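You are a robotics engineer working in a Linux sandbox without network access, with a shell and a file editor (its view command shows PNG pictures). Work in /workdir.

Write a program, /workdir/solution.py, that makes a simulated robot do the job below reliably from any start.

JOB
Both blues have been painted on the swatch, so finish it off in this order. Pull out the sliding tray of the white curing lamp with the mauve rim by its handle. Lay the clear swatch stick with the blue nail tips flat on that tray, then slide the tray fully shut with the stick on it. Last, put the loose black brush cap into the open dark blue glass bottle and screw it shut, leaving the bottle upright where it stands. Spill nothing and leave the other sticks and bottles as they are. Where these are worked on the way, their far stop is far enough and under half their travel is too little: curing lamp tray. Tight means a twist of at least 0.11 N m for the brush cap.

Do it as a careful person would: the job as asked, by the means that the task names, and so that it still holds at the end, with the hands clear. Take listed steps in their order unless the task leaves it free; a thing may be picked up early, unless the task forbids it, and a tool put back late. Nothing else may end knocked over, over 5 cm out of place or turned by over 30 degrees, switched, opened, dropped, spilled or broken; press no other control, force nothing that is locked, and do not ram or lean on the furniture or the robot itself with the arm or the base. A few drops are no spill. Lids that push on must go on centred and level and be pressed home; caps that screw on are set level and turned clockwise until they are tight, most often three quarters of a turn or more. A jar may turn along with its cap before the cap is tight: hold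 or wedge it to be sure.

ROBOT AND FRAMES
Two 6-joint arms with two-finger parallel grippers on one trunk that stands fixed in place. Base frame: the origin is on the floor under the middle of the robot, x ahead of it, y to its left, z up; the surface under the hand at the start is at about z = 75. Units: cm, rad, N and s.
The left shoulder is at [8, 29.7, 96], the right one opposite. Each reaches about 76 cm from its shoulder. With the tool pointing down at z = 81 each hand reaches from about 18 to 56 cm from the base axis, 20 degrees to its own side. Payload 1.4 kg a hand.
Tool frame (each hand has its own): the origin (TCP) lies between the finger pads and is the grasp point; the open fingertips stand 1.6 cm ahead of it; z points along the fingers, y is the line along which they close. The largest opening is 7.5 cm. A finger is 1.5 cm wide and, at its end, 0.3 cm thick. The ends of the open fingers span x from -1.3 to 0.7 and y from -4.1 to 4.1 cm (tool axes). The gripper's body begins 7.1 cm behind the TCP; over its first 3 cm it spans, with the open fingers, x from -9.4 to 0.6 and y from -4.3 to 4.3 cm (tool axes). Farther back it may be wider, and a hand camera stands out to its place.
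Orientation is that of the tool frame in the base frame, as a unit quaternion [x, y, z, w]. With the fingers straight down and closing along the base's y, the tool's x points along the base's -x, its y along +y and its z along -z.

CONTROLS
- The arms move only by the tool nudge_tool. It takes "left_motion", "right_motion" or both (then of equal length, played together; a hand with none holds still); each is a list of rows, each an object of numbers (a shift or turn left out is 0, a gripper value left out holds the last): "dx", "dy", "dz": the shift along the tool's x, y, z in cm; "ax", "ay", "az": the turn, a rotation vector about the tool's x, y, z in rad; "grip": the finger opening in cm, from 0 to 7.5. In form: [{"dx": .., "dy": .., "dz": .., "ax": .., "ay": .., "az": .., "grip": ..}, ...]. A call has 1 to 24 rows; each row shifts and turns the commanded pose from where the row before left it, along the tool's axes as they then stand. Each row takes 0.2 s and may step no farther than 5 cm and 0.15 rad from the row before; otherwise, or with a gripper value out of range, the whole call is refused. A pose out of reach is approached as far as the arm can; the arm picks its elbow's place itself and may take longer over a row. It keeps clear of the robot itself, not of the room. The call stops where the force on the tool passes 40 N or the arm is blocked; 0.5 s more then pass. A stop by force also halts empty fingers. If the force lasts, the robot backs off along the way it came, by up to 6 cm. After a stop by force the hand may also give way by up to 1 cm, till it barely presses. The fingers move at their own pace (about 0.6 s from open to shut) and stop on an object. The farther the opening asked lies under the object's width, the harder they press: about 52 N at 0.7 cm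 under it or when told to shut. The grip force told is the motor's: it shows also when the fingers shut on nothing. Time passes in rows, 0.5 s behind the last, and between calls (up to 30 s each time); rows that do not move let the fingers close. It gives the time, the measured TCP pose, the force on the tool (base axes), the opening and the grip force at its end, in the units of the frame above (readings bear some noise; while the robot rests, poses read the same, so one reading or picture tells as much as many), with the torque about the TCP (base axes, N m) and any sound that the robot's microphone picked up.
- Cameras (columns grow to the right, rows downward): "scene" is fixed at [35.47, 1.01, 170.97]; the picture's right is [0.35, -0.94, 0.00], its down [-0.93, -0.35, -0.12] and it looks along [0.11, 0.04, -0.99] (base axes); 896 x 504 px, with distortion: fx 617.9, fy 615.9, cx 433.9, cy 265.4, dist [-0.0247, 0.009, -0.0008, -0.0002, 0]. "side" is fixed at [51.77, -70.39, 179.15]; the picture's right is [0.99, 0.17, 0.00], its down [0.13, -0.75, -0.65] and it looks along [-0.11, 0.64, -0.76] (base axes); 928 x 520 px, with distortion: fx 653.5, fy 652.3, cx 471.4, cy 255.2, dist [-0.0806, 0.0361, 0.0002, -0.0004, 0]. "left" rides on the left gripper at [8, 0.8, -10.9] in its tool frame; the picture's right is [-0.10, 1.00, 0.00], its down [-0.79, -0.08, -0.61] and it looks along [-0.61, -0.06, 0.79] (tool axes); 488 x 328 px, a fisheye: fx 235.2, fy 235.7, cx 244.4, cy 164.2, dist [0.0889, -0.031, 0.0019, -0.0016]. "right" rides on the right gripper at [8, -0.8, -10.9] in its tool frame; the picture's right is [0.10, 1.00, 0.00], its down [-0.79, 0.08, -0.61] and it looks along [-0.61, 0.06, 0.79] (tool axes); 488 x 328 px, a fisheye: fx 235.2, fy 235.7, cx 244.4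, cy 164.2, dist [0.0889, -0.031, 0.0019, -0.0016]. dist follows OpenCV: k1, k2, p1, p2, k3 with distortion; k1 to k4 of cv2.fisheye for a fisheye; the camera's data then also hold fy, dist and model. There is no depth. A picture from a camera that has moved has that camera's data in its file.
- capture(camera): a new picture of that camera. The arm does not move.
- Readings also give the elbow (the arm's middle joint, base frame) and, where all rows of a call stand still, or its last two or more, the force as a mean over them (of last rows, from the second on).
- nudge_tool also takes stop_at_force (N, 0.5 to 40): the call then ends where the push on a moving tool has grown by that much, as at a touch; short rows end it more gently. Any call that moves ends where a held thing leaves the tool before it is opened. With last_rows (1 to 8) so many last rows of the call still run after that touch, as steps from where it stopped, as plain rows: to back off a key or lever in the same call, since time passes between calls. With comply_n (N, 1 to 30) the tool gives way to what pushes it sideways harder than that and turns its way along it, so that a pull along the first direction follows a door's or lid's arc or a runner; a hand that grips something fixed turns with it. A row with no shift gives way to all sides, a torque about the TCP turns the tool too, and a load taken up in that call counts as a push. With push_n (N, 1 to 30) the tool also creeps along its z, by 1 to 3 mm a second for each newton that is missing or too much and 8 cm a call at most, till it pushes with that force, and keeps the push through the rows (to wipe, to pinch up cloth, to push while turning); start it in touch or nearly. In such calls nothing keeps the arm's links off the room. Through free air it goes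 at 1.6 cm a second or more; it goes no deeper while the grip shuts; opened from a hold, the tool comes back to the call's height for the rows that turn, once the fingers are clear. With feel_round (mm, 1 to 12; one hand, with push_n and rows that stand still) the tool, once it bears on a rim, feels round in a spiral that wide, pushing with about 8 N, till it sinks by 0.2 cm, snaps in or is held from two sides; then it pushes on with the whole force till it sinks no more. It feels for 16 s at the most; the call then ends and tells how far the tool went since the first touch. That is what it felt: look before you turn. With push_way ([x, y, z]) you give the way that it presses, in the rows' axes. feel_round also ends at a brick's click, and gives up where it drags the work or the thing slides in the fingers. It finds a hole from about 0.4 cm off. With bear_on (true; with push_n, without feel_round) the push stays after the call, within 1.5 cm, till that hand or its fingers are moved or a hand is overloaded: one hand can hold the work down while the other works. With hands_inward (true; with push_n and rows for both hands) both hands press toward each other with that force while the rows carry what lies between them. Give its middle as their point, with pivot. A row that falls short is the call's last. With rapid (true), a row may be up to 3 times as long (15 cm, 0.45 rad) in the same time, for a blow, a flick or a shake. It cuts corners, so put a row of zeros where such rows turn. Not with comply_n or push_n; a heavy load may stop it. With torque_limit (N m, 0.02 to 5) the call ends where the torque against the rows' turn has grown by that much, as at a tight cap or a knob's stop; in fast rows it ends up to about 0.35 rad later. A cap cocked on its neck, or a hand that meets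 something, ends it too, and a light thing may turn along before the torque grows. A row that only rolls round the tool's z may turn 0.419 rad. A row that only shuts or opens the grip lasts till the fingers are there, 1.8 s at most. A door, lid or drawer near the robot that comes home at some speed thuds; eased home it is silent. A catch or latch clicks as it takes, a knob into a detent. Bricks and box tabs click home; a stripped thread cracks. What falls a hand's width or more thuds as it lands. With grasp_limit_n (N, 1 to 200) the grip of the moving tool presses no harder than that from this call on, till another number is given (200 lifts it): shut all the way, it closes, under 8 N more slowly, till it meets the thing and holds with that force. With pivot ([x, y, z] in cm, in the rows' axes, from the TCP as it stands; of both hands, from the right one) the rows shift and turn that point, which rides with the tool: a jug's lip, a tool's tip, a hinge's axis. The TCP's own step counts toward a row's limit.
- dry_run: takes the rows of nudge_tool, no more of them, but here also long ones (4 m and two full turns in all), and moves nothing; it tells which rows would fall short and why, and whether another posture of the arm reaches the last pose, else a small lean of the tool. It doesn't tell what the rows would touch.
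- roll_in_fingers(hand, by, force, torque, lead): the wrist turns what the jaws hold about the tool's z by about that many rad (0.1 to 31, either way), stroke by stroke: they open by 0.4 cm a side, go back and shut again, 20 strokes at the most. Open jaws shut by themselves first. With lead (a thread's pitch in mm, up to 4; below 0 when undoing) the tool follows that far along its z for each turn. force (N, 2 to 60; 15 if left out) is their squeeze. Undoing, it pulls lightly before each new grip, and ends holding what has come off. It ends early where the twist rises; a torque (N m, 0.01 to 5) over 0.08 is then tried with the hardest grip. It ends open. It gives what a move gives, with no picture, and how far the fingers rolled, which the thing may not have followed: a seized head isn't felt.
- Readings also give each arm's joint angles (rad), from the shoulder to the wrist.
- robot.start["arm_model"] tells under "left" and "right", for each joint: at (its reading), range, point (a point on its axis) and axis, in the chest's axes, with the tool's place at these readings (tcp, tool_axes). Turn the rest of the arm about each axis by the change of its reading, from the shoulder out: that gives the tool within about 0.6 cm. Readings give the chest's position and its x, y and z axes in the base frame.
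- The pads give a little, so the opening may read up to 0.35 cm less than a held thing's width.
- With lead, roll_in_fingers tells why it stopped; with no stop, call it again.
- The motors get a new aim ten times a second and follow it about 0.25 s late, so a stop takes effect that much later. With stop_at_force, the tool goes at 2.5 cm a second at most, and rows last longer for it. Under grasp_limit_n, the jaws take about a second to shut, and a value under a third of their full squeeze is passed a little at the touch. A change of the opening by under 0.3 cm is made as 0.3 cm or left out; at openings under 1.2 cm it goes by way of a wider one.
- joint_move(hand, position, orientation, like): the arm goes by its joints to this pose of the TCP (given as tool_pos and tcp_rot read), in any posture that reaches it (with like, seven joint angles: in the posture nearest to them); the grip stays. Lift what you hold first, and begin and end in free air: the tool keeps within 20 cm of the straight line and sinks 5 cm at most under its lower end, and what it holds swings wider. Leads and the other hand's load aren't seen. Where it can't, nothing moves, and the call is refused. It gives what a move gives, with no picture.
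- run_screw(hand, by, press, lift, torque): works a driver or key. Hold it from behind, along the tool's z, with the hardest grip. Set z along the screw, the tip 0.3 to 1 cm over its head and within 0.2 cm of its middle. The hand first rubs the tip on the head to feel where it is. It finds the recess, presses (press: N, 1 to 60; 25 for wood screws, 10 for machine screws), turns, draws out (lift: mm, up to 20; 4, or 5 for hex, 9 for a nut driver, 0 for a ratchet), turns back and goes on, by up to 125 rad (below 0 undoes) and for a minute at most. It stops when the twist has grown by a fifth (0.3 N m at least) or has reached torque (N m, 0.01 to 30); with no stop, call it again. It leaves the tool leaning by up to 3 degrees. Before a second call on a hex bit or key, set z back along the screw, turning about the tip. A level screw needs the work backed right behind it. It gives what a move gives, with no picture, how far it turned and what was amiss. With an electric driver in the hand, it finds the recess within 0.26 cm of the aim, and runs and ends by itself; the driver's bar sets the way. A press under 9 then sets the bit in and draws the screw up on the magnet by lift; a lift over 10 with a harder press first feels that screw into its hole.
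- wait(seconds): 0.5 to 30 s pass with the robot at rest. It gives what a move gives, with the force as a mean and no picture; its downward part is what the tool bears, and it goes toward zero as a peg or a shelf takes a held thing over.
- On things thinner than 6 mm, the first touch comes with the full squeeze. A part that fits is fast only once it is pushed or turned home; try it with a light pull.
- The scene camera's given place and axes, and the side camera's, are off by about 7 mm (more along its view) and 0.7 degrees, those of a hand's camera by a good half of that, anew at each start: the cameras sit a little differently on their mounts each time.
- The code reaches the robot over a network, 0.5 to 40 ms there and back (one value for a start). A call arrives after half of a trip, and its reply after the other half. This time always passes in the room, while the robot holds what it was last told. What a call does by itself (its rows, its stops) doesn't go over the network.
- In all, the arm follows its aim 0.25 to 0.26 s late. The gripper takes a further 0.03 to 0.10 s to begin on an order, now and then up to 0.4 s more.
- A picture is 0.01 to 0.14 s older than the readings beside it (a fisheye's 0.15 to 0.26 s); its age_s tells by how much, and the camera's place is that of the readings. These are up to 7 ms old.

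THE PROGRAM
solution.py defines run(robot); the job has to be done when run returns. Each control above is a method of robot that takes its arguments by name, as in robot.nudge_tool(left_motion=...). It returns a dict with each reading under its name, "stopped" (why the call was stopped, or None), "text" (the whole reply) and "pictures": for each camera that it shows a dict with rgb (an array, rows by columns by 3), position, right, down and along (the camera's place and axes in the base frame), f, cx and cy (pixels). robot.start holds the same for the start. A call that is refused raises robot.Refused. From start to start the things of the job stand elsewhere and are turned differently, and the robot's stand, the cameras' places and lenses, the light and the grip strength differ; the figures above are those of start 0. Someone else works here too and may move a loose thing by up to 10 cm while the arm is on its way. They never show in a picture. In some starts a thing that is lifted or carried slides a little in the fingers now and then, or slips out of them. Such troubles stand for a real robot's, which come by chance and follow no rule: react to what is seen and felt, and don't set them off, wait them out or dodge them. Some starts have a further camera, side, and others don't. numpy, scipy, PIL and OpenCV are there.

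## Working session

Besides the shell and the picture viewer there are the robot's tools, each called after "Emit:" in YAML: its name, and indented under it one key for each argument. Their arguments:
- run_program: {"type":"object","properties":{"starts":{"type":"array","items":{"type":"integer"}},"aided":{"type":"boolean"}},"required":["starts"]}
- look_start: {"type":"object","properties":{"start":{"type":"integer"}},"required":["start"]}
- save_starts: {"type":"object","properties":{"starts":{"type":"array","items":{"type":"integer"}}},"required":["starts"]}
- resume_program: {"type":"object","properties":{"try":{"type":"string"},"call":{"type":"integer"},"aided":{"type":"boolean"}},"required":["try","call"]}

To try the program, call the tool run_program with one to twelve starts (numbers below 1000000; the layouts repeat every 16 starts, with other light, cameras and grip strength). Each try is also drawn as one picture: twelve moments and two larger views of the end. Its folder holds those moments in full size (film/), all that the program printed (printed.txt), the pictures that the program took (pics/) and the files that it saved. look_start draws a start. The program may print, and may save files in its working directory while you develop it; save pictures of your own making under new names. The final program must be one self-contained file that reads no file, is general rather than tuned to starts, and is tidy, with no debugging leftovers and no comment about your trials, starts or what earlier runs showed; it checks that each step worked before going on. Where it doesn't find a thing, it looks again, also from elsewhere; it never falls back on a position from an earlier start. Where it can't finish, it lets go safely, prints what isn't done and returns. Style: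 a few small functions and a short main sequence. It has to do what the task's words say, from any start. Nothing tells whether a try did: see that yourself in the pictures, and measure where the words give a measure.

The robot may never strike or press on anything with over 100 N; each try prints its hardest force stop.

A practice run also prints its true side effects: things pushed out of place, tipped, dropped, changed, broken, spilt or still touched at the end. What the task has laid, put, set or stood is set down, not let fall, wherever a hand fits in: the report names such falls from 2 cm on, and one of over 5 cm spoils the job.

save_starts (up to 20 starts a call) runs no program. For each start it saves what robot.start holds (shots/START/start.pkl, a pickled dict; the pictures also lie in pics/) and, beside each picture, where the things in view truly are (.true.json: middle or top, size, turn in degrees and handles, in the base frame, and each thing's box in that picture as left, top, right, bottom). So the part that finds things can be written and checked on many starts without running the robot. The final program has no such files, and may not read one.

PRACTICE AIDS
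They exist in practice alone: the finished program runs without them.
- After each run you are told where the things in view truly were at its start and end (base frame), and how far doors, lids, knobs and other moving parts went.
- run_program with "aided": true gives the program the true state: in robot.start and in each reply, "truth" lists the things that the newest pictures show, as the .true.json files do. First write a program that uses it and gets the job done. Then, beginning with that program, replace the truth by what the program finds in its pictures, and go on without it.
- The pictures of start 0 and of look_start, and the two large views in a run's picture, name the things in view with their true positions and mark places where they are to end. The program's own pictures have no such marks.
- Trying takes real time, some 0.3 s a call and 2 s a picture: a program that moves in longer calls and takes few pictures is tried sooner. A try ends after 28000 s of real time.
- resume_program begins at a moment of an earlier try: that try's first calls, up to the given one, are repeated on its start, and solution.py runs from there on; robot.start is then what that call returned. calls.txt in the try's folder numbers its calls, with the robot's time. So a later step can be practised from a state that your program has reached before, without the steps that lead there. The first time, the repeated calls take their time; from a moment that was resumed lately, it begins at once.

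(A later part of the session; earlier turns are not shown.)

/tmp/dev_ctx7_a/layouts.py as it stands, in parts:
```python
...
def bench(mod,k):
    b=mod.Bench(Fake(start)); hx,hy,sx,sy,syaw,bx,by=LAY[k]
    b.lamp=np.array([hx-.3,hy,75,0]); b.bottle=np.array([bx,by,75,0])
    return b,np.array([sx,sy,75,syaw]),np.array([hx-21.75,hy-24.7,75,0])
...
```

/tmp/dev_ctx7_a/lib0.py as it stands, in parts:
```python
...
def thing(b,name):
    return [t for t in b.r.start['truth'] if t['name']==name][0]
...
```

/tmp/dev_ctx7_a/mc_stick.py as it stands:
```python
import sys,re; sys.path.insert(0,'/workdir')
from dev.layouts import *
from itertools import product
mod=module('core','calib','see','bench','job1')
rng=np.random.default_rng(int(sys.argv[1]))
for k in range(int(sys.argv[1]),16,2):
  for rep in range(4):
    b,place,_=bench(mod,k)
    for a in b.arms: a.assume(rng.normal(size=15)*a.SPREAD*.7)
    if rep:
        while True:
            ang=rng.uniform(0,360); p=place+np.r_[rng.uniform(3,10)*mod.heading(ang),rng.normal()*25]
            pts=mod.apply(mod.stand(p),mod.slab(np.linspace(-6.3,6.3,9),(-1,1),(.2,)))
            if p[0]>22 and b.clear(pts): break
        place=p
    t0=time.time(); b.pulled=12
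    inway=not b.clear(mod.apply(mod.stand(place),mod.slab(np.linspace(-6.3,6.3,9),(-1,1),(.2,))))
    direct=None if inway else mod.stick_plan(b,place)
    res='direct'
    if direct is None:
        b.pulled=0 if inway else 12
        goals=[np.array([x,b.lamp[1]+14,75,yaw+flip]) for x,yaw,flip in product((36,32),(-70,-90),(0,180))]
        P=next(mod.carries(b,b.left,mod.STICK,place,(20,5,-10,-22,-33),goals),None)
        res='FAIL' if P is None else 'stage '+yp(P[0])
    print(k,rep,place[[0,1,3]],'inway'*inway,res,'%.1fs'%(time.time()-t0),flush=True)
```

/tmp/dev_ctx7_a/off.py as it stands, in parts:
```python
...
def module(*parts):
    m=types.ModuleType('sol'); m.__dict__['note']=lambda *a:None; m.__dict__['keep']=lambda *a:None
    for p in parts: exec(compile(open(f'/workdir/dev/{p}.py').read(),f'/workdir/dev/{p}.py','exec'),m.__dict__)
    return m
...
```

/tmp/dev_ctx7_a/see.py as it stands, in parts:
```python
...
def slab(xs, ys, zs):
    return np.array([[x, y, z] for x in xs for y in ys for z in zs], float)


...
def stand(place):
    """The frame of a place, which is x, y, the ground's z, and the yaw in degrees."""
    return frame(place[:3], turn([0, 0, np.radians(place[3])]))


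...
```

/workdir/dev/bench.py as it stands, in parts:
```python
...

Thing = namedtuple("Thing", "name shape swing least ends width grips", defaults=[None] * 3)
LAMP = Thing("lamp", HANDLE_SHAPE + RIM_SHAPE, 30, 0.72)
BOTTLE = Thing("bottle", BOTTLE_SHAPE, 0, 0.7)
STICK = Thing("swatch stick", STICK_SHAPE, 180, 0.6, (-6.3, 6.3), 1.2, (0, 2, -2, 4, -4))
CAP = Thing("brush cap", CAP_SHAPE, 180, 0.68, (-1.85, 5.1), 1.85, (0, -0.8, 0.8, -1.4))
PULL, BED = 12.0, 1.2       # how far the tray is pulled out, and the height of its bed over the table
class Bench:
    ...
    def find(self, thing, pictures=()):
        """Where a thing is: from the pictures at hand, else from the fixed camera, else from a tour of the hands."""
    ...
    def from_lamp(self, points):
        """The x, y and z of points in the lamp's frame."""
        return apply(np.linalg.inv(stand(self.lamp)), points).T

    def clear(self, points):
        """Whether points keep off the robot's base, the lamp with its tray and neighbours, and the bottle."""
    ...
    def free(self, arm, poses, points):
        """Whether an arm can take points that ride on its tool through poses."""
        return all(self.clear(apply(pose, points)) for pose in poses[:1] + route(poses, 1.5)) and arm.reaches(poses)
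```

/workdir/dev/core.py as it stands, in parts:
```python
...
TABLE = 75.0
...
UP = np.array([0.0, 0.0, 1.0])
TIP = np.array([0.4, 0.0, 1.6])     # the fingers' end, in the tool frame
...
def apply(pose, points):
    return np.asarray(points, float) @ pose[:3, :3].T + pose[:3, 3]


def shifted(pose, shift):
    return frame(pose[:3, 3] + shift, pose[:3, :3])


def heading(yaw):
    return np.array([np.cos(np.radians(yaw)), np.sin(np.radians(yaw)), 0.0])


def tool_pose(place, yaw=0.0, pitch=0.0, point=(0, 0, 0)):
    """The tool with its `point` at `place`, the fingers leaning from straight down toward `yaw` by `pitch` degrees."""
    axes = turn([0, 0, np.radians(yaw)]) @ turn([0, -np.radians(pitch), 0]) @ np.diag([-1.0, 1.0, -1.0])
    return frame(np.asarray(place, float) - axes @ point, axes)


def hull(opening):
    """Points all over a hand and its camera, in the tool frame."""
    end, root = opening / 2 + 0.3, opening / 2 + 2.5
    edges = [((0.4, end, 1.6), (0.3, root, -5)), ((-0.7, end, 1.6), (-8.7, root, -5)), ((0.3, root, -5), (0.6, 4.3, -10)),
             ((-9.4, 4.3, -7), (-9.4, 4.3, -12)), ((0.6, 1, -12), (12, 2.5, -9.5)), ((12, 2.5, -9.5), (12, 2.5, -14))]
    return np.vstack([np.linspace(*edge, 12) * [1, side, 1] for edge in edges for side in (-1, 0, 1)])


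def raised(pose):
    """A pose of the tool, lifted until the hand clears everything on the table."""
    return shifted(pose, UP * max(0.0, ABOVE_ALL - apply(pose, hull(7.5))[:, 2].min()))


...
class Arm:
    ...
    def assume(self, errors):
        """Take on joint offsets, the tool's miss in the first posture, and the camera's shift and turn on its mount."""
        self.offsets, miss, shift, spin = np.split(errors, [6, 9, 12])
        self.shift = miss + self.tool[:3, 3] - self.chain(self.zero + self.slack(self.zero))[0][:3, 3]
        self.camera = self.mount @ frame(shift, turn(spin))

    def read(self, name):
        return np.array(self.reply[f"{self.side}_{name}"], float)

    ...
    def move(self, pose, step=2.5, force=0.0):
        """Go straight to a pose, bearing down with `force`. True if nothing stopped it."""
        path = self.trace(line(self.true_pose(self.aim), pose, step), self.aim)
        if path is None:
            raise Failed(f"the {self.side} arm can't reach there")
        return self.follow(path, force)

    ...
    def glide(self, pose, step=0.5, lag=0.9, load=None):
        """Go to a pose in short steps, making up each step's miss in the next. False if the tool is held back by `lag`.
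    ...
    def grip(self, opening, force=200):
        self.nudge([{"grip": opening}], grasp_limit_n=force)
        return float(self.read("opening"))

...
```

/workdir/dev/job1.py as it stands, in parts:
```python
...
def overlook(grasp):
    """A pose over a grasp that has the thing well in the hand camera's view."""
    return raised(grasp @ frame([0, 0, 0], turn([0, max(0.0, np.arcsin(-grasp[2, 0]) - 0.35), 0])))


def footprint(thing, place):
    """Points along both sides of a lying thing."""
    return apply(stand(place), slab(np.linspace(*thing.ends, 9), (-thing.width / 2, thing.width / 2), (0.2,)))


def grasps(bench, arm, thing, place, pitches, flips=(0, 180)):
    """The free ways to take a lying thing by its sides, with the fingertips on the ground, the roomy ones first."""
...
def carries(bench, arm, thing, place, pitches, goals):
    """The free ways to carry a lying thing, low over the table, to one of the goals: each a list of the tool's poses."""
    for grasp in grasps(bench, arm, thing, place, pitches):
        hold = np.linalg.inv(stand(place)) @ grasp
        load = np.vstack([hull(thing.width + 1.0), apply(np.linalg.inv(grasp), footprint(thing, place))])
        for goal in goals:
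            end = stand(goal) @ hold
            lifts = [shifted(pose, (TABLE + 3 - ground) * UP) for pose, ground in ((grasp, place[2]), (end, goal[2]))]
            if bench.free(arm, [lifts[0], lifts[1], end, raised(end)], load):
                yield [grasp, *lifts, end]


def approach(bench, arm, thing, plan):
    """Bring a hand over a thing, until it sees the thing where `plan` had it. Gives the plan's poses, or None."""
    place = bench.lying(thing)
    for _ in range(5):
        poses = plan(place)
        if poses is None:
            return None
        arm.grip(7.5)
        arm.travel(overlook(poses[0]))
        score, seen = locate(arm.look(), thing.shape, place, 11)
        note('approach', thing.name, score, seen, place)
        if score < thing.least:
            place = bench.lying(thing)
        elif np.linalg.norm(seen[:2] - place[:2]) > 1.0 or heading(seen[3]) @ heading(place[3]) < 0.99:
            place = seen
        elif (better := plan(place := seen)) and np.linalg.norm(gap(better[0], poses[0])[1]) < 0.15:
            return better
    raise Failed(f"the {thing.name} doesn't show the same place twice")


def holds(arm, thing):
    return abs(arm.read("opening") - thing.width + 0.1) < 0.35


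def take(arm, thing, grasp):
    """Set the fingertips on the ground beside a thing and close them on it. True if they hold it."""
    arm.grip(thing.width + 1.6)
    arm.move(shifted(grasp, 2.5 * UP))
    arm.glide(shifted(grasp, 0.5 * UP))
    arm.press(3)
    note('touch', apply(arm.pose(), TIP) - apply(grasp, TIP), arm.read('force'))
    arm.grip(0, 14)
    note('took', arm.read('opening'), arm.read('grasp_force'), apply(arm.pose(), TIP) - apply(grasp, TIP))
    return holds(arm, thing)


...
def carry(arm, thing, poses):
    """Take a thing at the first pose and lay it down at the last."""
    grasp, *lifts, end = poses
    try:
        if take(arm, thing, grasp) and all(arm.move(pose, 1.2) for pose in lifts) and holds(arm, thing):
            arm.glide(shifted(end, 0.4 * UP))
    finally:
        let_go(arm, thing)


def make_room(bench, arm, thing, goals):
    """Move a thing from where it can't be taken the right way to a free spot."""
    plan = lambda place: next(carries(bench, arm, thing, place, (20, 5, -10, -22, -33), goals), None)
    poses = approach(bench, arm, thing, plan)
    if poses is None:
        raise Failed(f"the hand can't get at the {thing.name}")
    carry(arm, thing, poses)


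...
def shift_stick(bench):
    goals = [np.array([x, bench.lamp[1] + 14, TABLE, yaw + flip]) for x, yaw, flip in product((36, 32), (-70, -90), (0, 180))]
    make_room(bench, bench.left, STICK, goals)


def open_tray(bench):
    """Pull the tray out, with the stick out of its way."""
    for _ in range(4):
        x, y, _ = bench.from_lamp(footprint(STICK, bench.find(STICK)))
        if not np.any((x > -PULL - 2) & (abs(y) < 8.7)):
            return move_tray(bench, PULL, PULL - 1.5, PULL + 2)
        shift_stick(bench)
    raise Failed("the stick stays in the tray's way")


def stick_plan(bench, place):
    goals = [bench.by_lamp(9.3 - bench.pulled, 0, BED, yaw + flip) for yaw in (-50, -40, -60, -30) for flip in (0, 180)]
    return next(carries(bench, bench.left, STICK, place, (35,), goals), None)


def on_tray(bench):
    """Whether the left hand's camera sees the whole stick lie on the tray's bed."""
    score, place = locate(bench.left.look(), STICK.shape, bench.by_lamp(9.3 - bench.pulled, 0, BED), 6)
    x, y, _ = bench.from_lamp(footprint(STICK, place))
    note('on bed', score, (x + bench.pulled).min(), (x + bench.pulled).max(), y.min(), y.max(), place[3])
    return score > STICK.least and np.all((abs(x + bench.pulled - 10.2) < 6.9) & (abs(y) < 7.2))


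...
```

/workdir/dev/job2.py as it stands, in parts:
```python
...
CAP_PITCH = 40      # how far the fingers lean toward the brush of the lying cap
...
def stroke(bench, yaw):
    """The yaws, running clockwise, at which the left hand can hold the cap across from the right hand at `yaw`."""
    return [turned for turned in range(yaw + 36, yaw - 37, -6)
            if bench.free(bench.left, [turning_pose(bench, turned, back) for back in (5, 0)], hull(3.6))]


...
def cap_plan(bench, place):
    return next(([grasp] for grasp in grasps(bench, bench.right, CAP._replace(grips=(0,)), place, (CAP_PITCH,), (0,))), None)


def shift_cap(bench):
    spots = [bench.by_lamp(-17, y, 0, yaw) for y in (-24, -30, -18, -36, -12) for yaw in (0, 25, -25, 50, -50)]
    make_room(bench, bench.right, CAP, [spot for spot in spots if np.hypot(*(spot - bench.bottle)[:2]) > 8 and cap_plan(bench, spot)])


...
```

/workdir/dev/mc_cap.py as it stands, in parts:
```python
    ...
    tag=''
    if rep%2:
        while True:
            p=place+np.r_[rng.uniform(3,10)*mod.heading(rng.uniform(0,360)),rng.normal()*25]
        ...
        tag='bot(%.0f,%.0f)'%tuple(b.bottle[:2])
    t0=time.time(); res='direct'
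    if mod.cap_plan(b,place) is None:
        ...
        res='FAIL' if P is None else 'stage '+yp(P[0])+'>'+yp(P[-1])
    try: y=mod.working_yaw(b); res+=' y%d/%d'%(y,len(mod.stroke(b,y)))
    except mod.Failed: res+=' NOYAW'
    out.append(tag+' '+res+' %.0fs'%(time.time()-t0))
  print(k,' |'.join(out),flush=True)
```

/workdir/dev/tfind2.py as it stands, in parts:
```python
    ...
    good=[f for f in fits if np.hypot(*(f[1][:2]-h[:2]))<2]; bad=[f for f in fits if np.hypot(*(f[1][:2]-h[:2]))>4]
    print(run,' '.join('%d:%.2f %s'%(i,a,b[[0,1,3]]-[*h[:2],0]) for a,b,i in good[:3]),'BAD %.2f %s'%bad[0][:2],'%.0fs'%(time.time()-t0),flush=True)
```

Emit:
run_program:
  starts: [44,43]
  aided: true

```text
start 44: the program ran to its end; ended at 658 s after 562 calls; force stops 0; side effects: none; picture: runs/035_start44/film.png
truly, at the start (base frame, cm): curing lamp tray middle [70.7, 9.5, 76.2], slid to 0.0 (shut 0.0, open 12.5); blue swatch stick middle [46.4, 11.6, 75.2], turned 104.0 degrees; curing lamp bed top [72.0, 9.5, 76.2], turned -90.0 degrees; blue polish bottle middle [35.9, -4.1, 77.6], turned -83.0 degrees; brush cap middle [41.7, -15.2, 75.9], turned -90.0 degrees; practice tip stick middle [51.3, 35.3, 75.2], turned -90.0 degrees; practice tip stick middle [54.4, 35.2, 75.2], turned -92.0 degrees; practice tip stick middle [57.5, 34.0, 75.2], turned -89.0 degrees; thirty second button middle [67.5, 13.1, 84.3], slid to -0.0 (shut 0.0, open 0.2); sixty second button middle [67.5, 9.5, 84.3], slid to -0.0 (shut 0.0, open 0.2); ninety-nine second button middle [67.5, 5.9, 84.3], slid to -0.0 (shut 0.0, open 0.2); dryer fan middle [67.6, 32.5, 83.2], turned to -0.0 degrees (shut 0.0, open 360.0); nail dryer middle [68.0, 32.5, 79.9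], turned -90.0 degrees; yellow swatch stick middle [59.5, -7.4, 75.3], turned 179.0 degrees; dryer switch middle [72.4, 26.7, 76.8], turned to -12.0 degrees (shut -12.0, open 12.0); gel curing lamp middle [73.0, 9.5, 79.6], turned -90.0 degrees
truly, at the end (base frame, cm): curing lamp tray middle [70.7, 9.5, 76.2], slid to 0.0 (shut 0.0, open 12.5); blue swatch stick middle [50.9, 10.3, 75.2], turned 108.0 degrees; curing lamp bed top [72.0, 9.5, 76.2], turned -90.0 degrees; blue polish bottle middle [35.9, -4.1, 77.6], turned -83.0 degrees; thirty second button middle [67.5, 13.1, 84.3], slid to -0.0 (shut 0.0, open 0.2); sixty second button middle [67.5, 9.5, 84.3], slid to -0.0 (shut 0.0, open 0.2); ninety-nine second button middle [67.5, 5.9, 84.3], slid to -0.0 (shut 0.0, open 0.2); gel curing lamp middle [73.0, 9.5, 79.6], turned -90.0 degrees; yellow swatch stick middle [59.5, -7.4, 75.3], turned 179.0 degrees; practice tip stick middle [57.5, 34.0, 75.2], turned -89.0 degrees; practice tip stick middle [51.3, 35.3, 75.2], turned -90.0 degrees; practice tip stick middle [54.4, 35.2, 75.2], turned -92.0 degrees; dryer fan middle [67.6, 32.5, 83.2], turned to -0.0 degrees (shut 0.0, open 360.0); dryer switch middle [72.4, 26.7, 76.8], turned to -12.0 degrees (shut -12.0, open 12.0); nail dryer middle [68.0, 32.5, 79.9], turned -90.0 degrees; brush cap middle [41.7, -15.2, 75.9], turned -90.0 degrees
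truly, parts that move: curing lamp tray slides from 0 (shut) to 125 (open) mm: 0 at the start, 0 to 0 on the way, 0 at the end; thirty second button slides from 0 (shut) to 2 (open) mm: -0 at the start, -0 to -0 on the way, -0 at the end; sixty second button slides from 0 (shut) to 2 (open) mm: -0 at the start, -0 to -0 on the way, -0 at the end; ninety-nine second button slides from 0 (shut) to 2 (open) mm: -0 at the start, -0 to -0 on the way, -0 at the end; dryer fan turns from 0 (shut) to 360 (open) degrees: -0 at the start, -0 to -0 on the way, -0 at the end; dryer switch turns from -12 (shut) to 12 (open) degrees: -12 at the start, -12 to -12 on the way, -12 at the end

start 43: the program ran to its end; ended at 951 s after 842 calls; force stops 0; side effects: none; picture: runs/035_start43/film.png
truly, at the start (base frame, cm): curing lamp tray middle [65.7, 4.5, 76.2], slid to 0.0 (shut 0.0, open 12.5); blue swatch stick middle [38.9, 11.0, 75.2], turned 16.0 degrees; curing lamp bed top [67.0, 4.5, 76.2], turned -90.0 degrees; blue polish bottle middle [30.9, -24.7, 77.6], turned -100.0 degrees; brush cap middle [36.7, -20.2, 75.9], turned -90.0 degrees; practice tip stick middle [46.3, 30.3, 75.2], turned -90.0 degrees; brush cap middle [52.8, -32.4, 76.0], turned -47.0 degrees; thirty second button middle [62.5, 8.1, 84.3], slid to -0.0 (shut 0.0, open 0.2); practice tip stick middle [49.4, 30.2, 75.2], turned -92.0 degrees; sixty second button middle [62.5, 4.5, 84.3], slid to -0.0 (shut 0.0, open 0.2); ninety-nine second button middle [62.5, 0.9, 84.3], slid to -0.0 (shut 0.0, open 0.2); practice tip stick middle [52.5, 29.0, 75.2], turned -89.0 degrees; green swatch stick middle [53.1, -36.3, 75.3], turned -177.0 degrees; yellow swatch stick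 middle [54.5, -12.4, 75.3], turned 179.0 degrees; dryer fan middle [62.6, 27.5, 83.2], turned to -0.0 degrees (shut 0.0, open 360.0); blue gel bottle middle [60.4, -33.9, 77.7], turned -4.0 degrees
truly, at the end (base frame, cm): curing lamp tray middle [65.7, 4.5, 76.2], slid to 0.0 (shut 0.0, open 12.5); blue swatch stick middle [42.4, 10.4, 75.2], turned 17.0 degrees; blue polish bottle middle [30.9, -24.7, 77.6], turned -100.0 degrees; thirty second button middle [62.5, 8.1, 84.3], slid to -0.0 (shut 0.0, open 0.2); sixty second button middle [62.5, 4.5, 84.3], slid to -0.0 (shut 0.0, open 0.2); ninety-nine second button middle [62.5, 0.9, 84.3], slid to -0.0 (shut 0.0, open 0.2); practice tip stick middle [46.3, 30.3, 75.2], turned -90.0 degrees; practice tip stick middle [49.4, 30.2, 75.2], turned -92.0 degrees; practice tip stick middle [52.5, 29.0, 75.2], turned -89.0 degrees; dryer fan middle [62.6, 27.5, 83.2], turned to -0.0 degrees (shut 0.0, open 360.0); gel curing lamp middle [68.0, 4.5, 79.6], turned -90.0 degrees; nail dryer middle [63.0, 27.5, 79.9], turned -90.0 degrees; dryer switch middle [67.4, 21.7, 76.8], turned to -12.0 degrees (shut -12.0, open 12.0); yellow swatch stick middle [54.5, -12.4, 75.3], turned 179.0 degrees; brush cap middle [36.7, -20.2, 75.9], turned -90.0 degrees; brush cap middle [52.8, -32.4, 76.0], turned -47.0 degrees
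truly, parts that move: curing lamp tray slides from 0 (shut) to 125 (open) mm: 0 at the start, 0 to 0 on the way, 0 at the end; thirty second button slides from 0 (shut) to 2 (open) mm: -0 at the start, -0 to -0 on the way, -0 at the end; sixty second button slides from 0 (shut) to 2 (open) mm: -0 at the start, -0 to -0 on the way, -0 at the end; ninety-nine second button slides from 0 (shut) to 2 (open) mm: -0 at the start, -0 to -0 on the way, -0 at the end; dryer fan turns from 0 (shut) to 360 (open) degrees: -0 at the start, -0 to -0 on the way, -0 at the end; dryer switch turns from -12 (shut) to 12 (open) degrees: -12 at the start, -12 to -12 on the way, -12 at the end
```

```bash
cd /workdir && paste -d'|' <(grep RES runs/035_start44/notes.txt | cut -d' ' -f3-) <(grep RES runs/035_start43/notes.txt | cut -d' ' -f6-)
```

```text
35 -3.6 0 180 OK 1.18 12 0.03|none
35 -3.6 4 180 OK 1.15 22 -0.12|none
35 -0.35 0 180 closed 0.81 0 0.27|0 OK 0.99 24 -0.02
35 -0.35 4 180 OK 1.02 8 -0.09|0 OK 0.99 26 -0.06
35 0.4 0 180 OK 0.99 12 0.02|0 OK 1.03 7 0.00
35 0.4 4 180 OK 1.02 8 -0.11|0 OK 1.03 7 -0.04
35 2.8 0 180 OK 1.02 11 -0.01|0 OK 1.04 8 -0.00
35 2.8 4 180 OK 1.02 9 -0.12|0 OK 1.01 24 -0.06
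20 -3.6 0 180 lift 1.18 10 -0.02|0 OK 1.16 13 0.01
20 -3.6 4 180 lift 1.18 9 -0.08|0 OK 1.2 7 -0.03
20 -0.35 0 180 OK 1.02 10 -0.01|0 OK 0.99 24 0.02
20 -0.35 4 180 OK 1.02 9 -0.10|0 OK 1.06 9 -0.04
20 0.4 0 180 OK 1.02 7 -0.01|0 OK 1.03 6 0.00
20 0.4 4 180 OK 1.02 10 -0.12|0 OK 0.99 25 -0.08
20 2.8 0 180 OK 1.02 9 -0.02|0 OK 0.99 25 -0.02
20 2.8 4 180 lift 0.96 30 -0.08|0 OK 1.01 23 -0.07
5 -3.6 0 none|0 OK 1.16 19 0.02
5 -3.6 4 none|0 lift 1.16 18 -0.04
5 -0.35 0 180 OK 1.02 11 0.00|0 OK 1.06 8 0.00
5 -0.35 4 none|0 OK 1.04 8 -0.07
5 0.4 0 180 lift 1.02 9 0.02|0 OK 1.03 9 -0.00
5 0.4 4 180 lift 1.02 11 -0.10|0 lift 1.03 7 -0.07
5 2.8 0 180 lift 1.02 9 0.01|0 OK 1.03 24 -0.00
5 2.8 4 180 lift 0.96 26 -0.08|0 OK 1.04 11 -0.04
-10 -3.6 0 none|0 lift 1.2 7 -0.01
-10 -3.6 4 none|0 OK 1.16 12 -0.08
-10 -0.35 0 none|0 OK 1.04 8 0.00
-10 -0.35 4 none|0 OK 1.03 7 -0.11
-10 0.4 0 none|0 OK 1.03 8 0.03
-10 0.4 4 none|0 lift 1.03 7 -0.09
-10 2.8 0 none|0 OK 1.04 10 0.00
-10 2.8 4 none|0 OK 0.99 25 -0.09
-22 -3.6 0 none|none
-22 -3.6 4 none|none
-22 -0.35 0 none|none
-22 -0.35 4 none|none
-22 0.4 0 none|none
-22 0.4 4 none|none
-22 2.8 0 none|none
-22 2.8 4 none|none
```

```bash
cd /workdir && python3 - <<'EOF'
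def rep(a,b):
    global s
    assert s.count(a)==1,(a,s.count(a))
    s=s.replace(a,b)
s=open('dev/bench.py').read()
rep('(0, 2, -2, 4, -4)','(0, 3.1, -4)')
open('dev/bench.py','w').write(s)
s=open('dev/job1.py').read()
rep('''    """The free ways to carry a lying thing, low over the table, to one of the goals: each a list of the tool's poses."""''',
'''    """The free ways to move a lying thing to one of the goals, sliding it where it stays on the table: lists of the tool's poses."""''')
rep('''            lifts = [shifted(pose, (TABLE + 3 - ground) * UP) for pose, ground in ((grasp, place[2]), (end, goal[2]))]
''','''            level = TABLE + 3 * (max(place[2], goal[2]) > TABLE + 0.5)
            lifts = [shifted(grasp, (level - place[2]) * UP), shifted(end, (level - goal[2]) * UP)]
''')
rep('''    return abs(arm.read("opening") - thing.width + 0.1) < 0.35''','''    return abs(arm.read("opening") - thing.width + 0.1) < 0.3 and arm.read("grasp_force") > 2''')
rep('arm.grip(0, 14)','arm.grip(thing.width - 0.33, 14)')
rep('''    grasp, *lifts, end = poses
    try:
        if take(arm, thing, grasp) and all(arm.move(pose, 1.2) for pose in lifts) and holds(arm, thing):
            arm.glide(shifted(end, 0.4 * UP))
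''','''    grasp, *lifts, end = poses
    sliding = np.allclose(lifts[1], end)
    try:
        if take(arm, thing, grasp) and all(arm.move(pose, 1.2, 2.0 * sliding) for pose in lifts) and holds(arm, thing) and not sliding:
            arm.glide(shifted(end, 0.4 * UP))
''')
open('dev/job1.py','w').write(s)
open('dev/mc_stick.py','w').write('''import sys,re; sys.path.insert(0,'/workdir')
from dev.layouts import *
from itertools import product
mod=module('core','calib','see','bench','job1')
rng=np.random.default_rng(int(sys.argv[1]))
class Got(Exception): pass
def fake_approach(b,arm,thing,plan):
    P=plan(b.place)
    if P: raise Got(arm.side[0]+yp(P[0]))
mod.approach=fake_approach
for k in range(int(sys.argv[1]),16,2):
  out=[]
  for rep in range(int(sys.argv[2])):
    b,place,_=bench(mod,k)
    for a in b.arms: a.assume(rng.normal(size=15)*a.SPREAD*.7)
    place=place+np.r_[rng.normal(size=2)*.4,0,0]; tag=''
    if rep>=int(sys.argv[3]):
        while True:
            p=place+np.r_[rng.uniform(3,10)*mod.heading(rng.uniform(0,360)),rng.normal()*25]
            if p[0]>22 and b.clear(mod.footprint(mod.STICK,p)): break
        place=p; tag='(%.0f,%.0f,%.0f)'%tuple(p[[0,1,3]])
    x,y,_=b.from_lamp(mod.footprint(mod.STICK,place)); inway=np.any((x>-14)&(abs(y)<8.7))
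    b.pulled=0 if inway else 11.5; b.place=place
    res='D'
    if inway or mod.stick_plan(b,place) is None:
        try: mod.shift_stick(b)
        except Got as e: res=str(e)
        except mod.Failed: res='FAIL'
    out.append(tag*(res=='FAIL')+res+'*'*int(inway))
  print(k,*out,flush=True)
''')
EOF
python3 dev/mc_stick.py 0 12 5 > /tmp/m0 & python3 dev/mc_stick.py 1 12 5 > /tmp/m1; wait; cat /tmp/m0 /tmp/m1
```

```text
0 l29/20* l29/20* l29/20* l29/20* l29/20* l22/20* l4/20* D l50/20* l38/20* l49/20* l-5/20*
2 l15/5 l15/-10 l15/5 l15/5 l15/5 l16/-22 l28/-33 l-157/5 l19/-10 l-11/-22 l6/20 l26/20
4 l-31/5 l-31/5 l-31/20 l-31/5 l-31/5 D l8/5 D l10/5 l-7/20 l-39/-10 l-24/5
6 l13/20 l13/20 l13/20 l13/20 l13/20 D l-10/5 l5/5 D l4/5 D l23/20
8 l-41/-10 FAIL l-41/-10 l-41/-10 l-41/-22 D l-18/-10 l-30/-22 l-42/5 D l-7/-10 (22,3,-17)FAIL
10 l-5/20* l-5/20* l-5/20* l-5/20* l-5/20* l-45/20* D l-17/20* l-46/20* l-21/20* l4/20* l-7/20*
12 l-76/20* l-76/20* l-76/20* l-76/20* l-76/20* D l-73/20* l-72/20* l-89/20* l-91/20* D l-82/20*
14 l-55/-10 l-55/-10 l-55/-10 l-55/-10 l-55/-10 D l-60/20 l-30/5 l-54/5 l-85/-22 l-62/-10 l-56/-33
1 D D D D D D D D D D D l-142/20
3 D D D D D D l-18/5 l-44/-10 l-55/5 D l-44/-22 l1/-22
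5 D D D D D l29/5 D D D D D (24,6,140)FAIL
7 D D D D D D D D D D D D
9 l34/-33 l34/-33 l34/-33 l34/-22 l34/-33 l49/-33 l16/-10 l-152/5 l-0/-22 l19/-33 D l26/-33
11 l16/20* l16/20* l16/20* l16/20* l16/20* l18/20* l35/20* l-12/20* l45/20* l4/20* l1/20 l21/20
13 l-59/20* l-59/20* l-59/20* l-59/20* l-59/20* D D l-51/20* l-44/20* l-71/20* D D
15 l-28/20* l-28/20* l-28/20* l-28/20* l-28/20* l-42/20* l-13/5 l-18/20* l-45/20* l-28/20* l-58/20* l-47/20
```

```bash
cd /workdir && grep "find b" runs/032_start45/notes.txt | tail -3 | cut -c1-150; python3 - <<'EOF'
import sys; sys.path.insert(0,'/workdir')
from dev.layouts import *
mod=module('core','calib','see','bench','job1','job2')
b,_,place=bench(mod,13)
import re
L=[l for l in open('runs/032_start45/notes.txt') if 'find b' in l]
g=lambda n:np.array([float(x) for x in re.findall(r'\[(.*?)\]',[l for l in L if n in l][-1])[0].split(',')])
place=g('brush cap'); b.bottle=g('bottle')
print(place,b.bottle,b.clear(mod.footprint(mod.CAP,place)))
print([ (yp(G),(mod.apply(G,mod.TIP)-place[:3])[0].round(1)) for G in mod.grasps(b,b.right,mod.CAP,place,(20,5,-10,-22,-33))])
EOF
```

```text
481 find brush cap (0.8174809813499451, array([ 39.63, -15.09,  75.  ,  -1.  ]))
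481 find brush cap (0.68, None)
488 find brush cap (0.8161020278930664, array([ 39.63, -15.09,  75.  ,  -1.  ]))
[ 39.63 -15.09  75.    -1.  ] [ 37.17 -18.12  75.     0.  ] True
[('-1/5', np.float64(0.4)), ('-1/-10', np.float64(0.1)), ('-1/-10', np.float64(-0.7)), ('-1/5', np.float64(0.4)), ('-1/-10', np.float64(0.1))]
```

```bash
cd /workdir && python3 - <<'EOF'
def rep(a,b):
    global s
    assert s.count(a)==1,(a,s.count(a))
    s=s.replace(a,b)
s=open('dev/job1.py').read()
a=s.index('def footprint'); b=s.index('def approach')
s=s[:a]+'''def spine(thing, place):
    """Points along a lying thing."""
    return apply(stand(place), slab(np.linspace(*thing.ends, 9), (0,), (0.2,)))


def grasps(bench, arm, thing, place, pitches, skews):
    """The free ways to take a lying thing by its sides, with the fingertips on the ground, the roomy and square ones first."""
    for skew, room, along, pitch, flip in product(skews, (1.6, 0.5), thing.grips, pitches, thing.flips):
        corner = TIP if pitch >= 0 else TIP - [1.1, 0, 0]
        pose = tool_pose(place[:3] + along * heading(place[3]), place[3] + flip + skew, pitch, corner)
        pose = shifted(pose, -0.4 * np.sign(pitch) * heading(place[3] + flip + skew))
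        if bench.free(arm, [overlook(pose), shifted(pose, 2.5 * UP), pose], hull(thing.width + room)):
            yield pose


def carries(bench, arm, thing, place, pitches, skews, goals):
    """The free ways to move a lying thing to one of the goals, sliding it where it stays on the table: lists of the tool's poses."""
    for grasp in grasps(bench, arm, thing, place, pitches, skews):
        load = np.vstack([hull(thing.width + 0.5), apply(np.linalg.inv(grasp), spine(thing, place))])
        for goal in goals:
            end = stand(goal) @ np.linalg.inv(stand(place)) @ grasp
            level = TABLE + 3 * (max(place[2], goal[2]) > TABLE + 0.5)
            lifts = [shifted(grasp, (level - place[2]) * UP), shifted(end, (level - goal[2]) * UP)]
            if bench.free(arm, [end, raised(end)], hull(thing.width + 1.6)) and bench.free(arm, [*lifts, end], load):
                yield [grasp, *lifts, end]


'''+s[b:]
rep('(20, 5, -10, -22, -33), goals)','(20, 5, -10, -22, -33), (0, 20, -20), goals)')
rep('STICK, place, (35,), goals)','STICK, place, (35,), (0,), goals)')
rep('''bench.from_lamp(footprint(STICK, bench.find(STICK)))
        if not np.any((x > -PULL - 2) & (abs(y) < 8.7)):''','''bench.from_lamp(spine(STICK, bench.find(STICK)))
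        if not np.any((x > -PULL - 2.5) & (abs(y) < 9.3)):''')
rep('bench.from_lamp(footprint(STICK, place))','bench.from_lamp(spine(STICK, place))')
rep('(abs(x + bench.pulled - 10.2) < 6.9) & (abs(y) < 7.2)','(abs(x + bench.pulled - 10.2) < 6.6) & (abs(y) < 6.9)')
rep('make_room(bench, bench.left, STICK, goals)','make_room(bench, bench.left, STICK._replace(grips=(*STICK.grips, 5.5, -5.5)), goals)')
open('dev/job1.py','w').write(s)
s=open('dev/bench.py').read()
rep('ends width grips", defaults=[None] * 3)','ends width grips flips", defaults=[None, None, None, (0, 180)])')
open('dev/bench.py','w').write(s)
s=open('dev/job2.py').read()
rep('CAP._replace(grips=(0,)), place, (CAP_PITCH,), (0,))','CAP._replace(grips=(0,), flips=(0,)), place, (CAP_PITCH,), (0,))')
open('dev/job2.py','w').write(s)
s=open('dev/mc_stick.py').read()
s=s.replace('footprint','spine').replace('(x>-14)&(abs(y)<8.7)','(x>-14.5)&(abs(y)<9.3)')
open('dev/mc_stick.py','w').write(s)
s=open('dev/mc_cap.py').read()
s=s.replace('footprint','spine').replace('''rng=np.random''','''class Got(Exception): pass
def fake_approach(b,arm,thing,plan):
    P=plan(b.place)
    if P: raise Got(yp(P[0]))
mod.approach=fake_approach
rng=np.random''')
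s=s.replace("    tag=''\n    if rep%2:","    tag=''; place=place+np.r_[rng.normal(size=2)*.25,0,0]\n    if rep<4: pass\n    elif rep%2:")
a=s.index("        spots=");b=s.index("    try: y=")
s=s[:a]+'''        b.place=place
        try: mod.shift_cap(b)
        except Got as e: res=str(e)
        except mod.Failed: res='FAIL'
'''+s[b:]
s=s.replace("res='direct'","res='D'").replace("res+=' y%d/%d'%(y,len(mod.stroke(b,y)))","res+='' if y==-75 else 'y%d'%y").replace("out.append(tag+' '+res+' %.0fs'%(time.time()-t0))","out.append(tag*('FAIL' in res or 'NOY' in res)+res+('(%.0fs)'%(time.time()-t0))*(time.time()-t0>4))").replace("' |'.join","' '.join")
open('dev/mc_cap.py','w').write(s)
EOF
python3 dev/mc_stick.py 0 16 5 > /tmp/m0 & python3 dev/mc_stick.py 1 16 5 > /tmp/m1; wait; grep -h "FAIL\|^8 \|^9 " /tmp/m0 /tmp/m1; python3 dev/mc_cap.py 0 14 > /tmp/m0 & python3 dev/mc_cap.py 1 14 > /tmp/m1; wait; cat /tmp/m0 /tmp/m1
```

```text
8 l-41/-10 l-41/-10 l-41/-10 l-41/-10 l-41/-10 l-14/-10 (23,-5,-19)FAIL l-60/-10 D D l-17/5 l-11/-22 l-9/-22 l-58/20 l-78/20 l-14/-22
9 l34/-33 l34/-33 l34/-33 l34/-33 l34/-33 D l17/-33 l-65/5 l15/-10 D l-128/20 l32/5 l20/-10 l-3/-33 l0/-33 D
0 D D D D D D D D D D bot(53,5)D NOYAW D D -5/5
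2 D D D D D D D -30/5 D D D -5/20 D D
4 D D D D bot(27,-0)D NOYAW -44/20 D D Dy-90 16/20 D Dy-90 D -2/20y-90
6 D D D D D D D D D 6/20 D 39/20 bot(42,-8)FAIL D
8 -0/-10y-90 -0/5y-90 -0/5y-90 -0/5y-90 -0/5y-90 Dy-90 -0/5 Dy-90 -0/5 Dy-90 -0/5y-90 -23/5y-90 -0/5 -2/-22y-90
10 D D D D D D D D D D D -6/20 D D
12 D D D D D D D -25/20 D -20/5 D D D D
14 D D D D -0/-10 -2/5 D -11/5 D -22/20 D D D D
1 Dy-90 Dy-90 Dy-90 Dy-90 Dy-90 Dy-90 D Dy-90 D Dy-90 Dy-90 Dy-90 D -0/20y-90
3 D D D D D -2/5 -0/20 D D D -0/5 6/5 D -1/20
5 Dy-90 Dy-90 Dy-90 Dy-90 D Dy-90 Dy-90 Dy-90 Dy-90 Dy-90 -0/20y-90 23/5y-90 Dy-90 -27/20y-90
7 D D D D D -15/20 D D D 10/20 D 28/5 D D
9 -0/5 -0/5 -0/20 -0/5 -0/5 150/5 -0/-10y-90 D -20/-22 -3/5 -0/20 11/5 -0/20 D
11 -0/5y-90 -0/20y-90 -0/5y-90 -0/5y-90 -0/5y-90 22/20y-90 -0/5y-90 Dy-90 -0/5 -8/5y-90 -0/5y-105 24/-10y-90 -0/5y-90 -3/-10y-90
13 -0/5 -0/5 -0/-10 -0/5 D D Dy-90 D -20/5 29/20 Dy-90 D D D
15 -0/20 -0/5 -0/5 -0/5 -0/5y-90 -4/-10 -0/5y-90 35/-22 -0/5 2/-10 -0/5 107/20 -0/5 D
```

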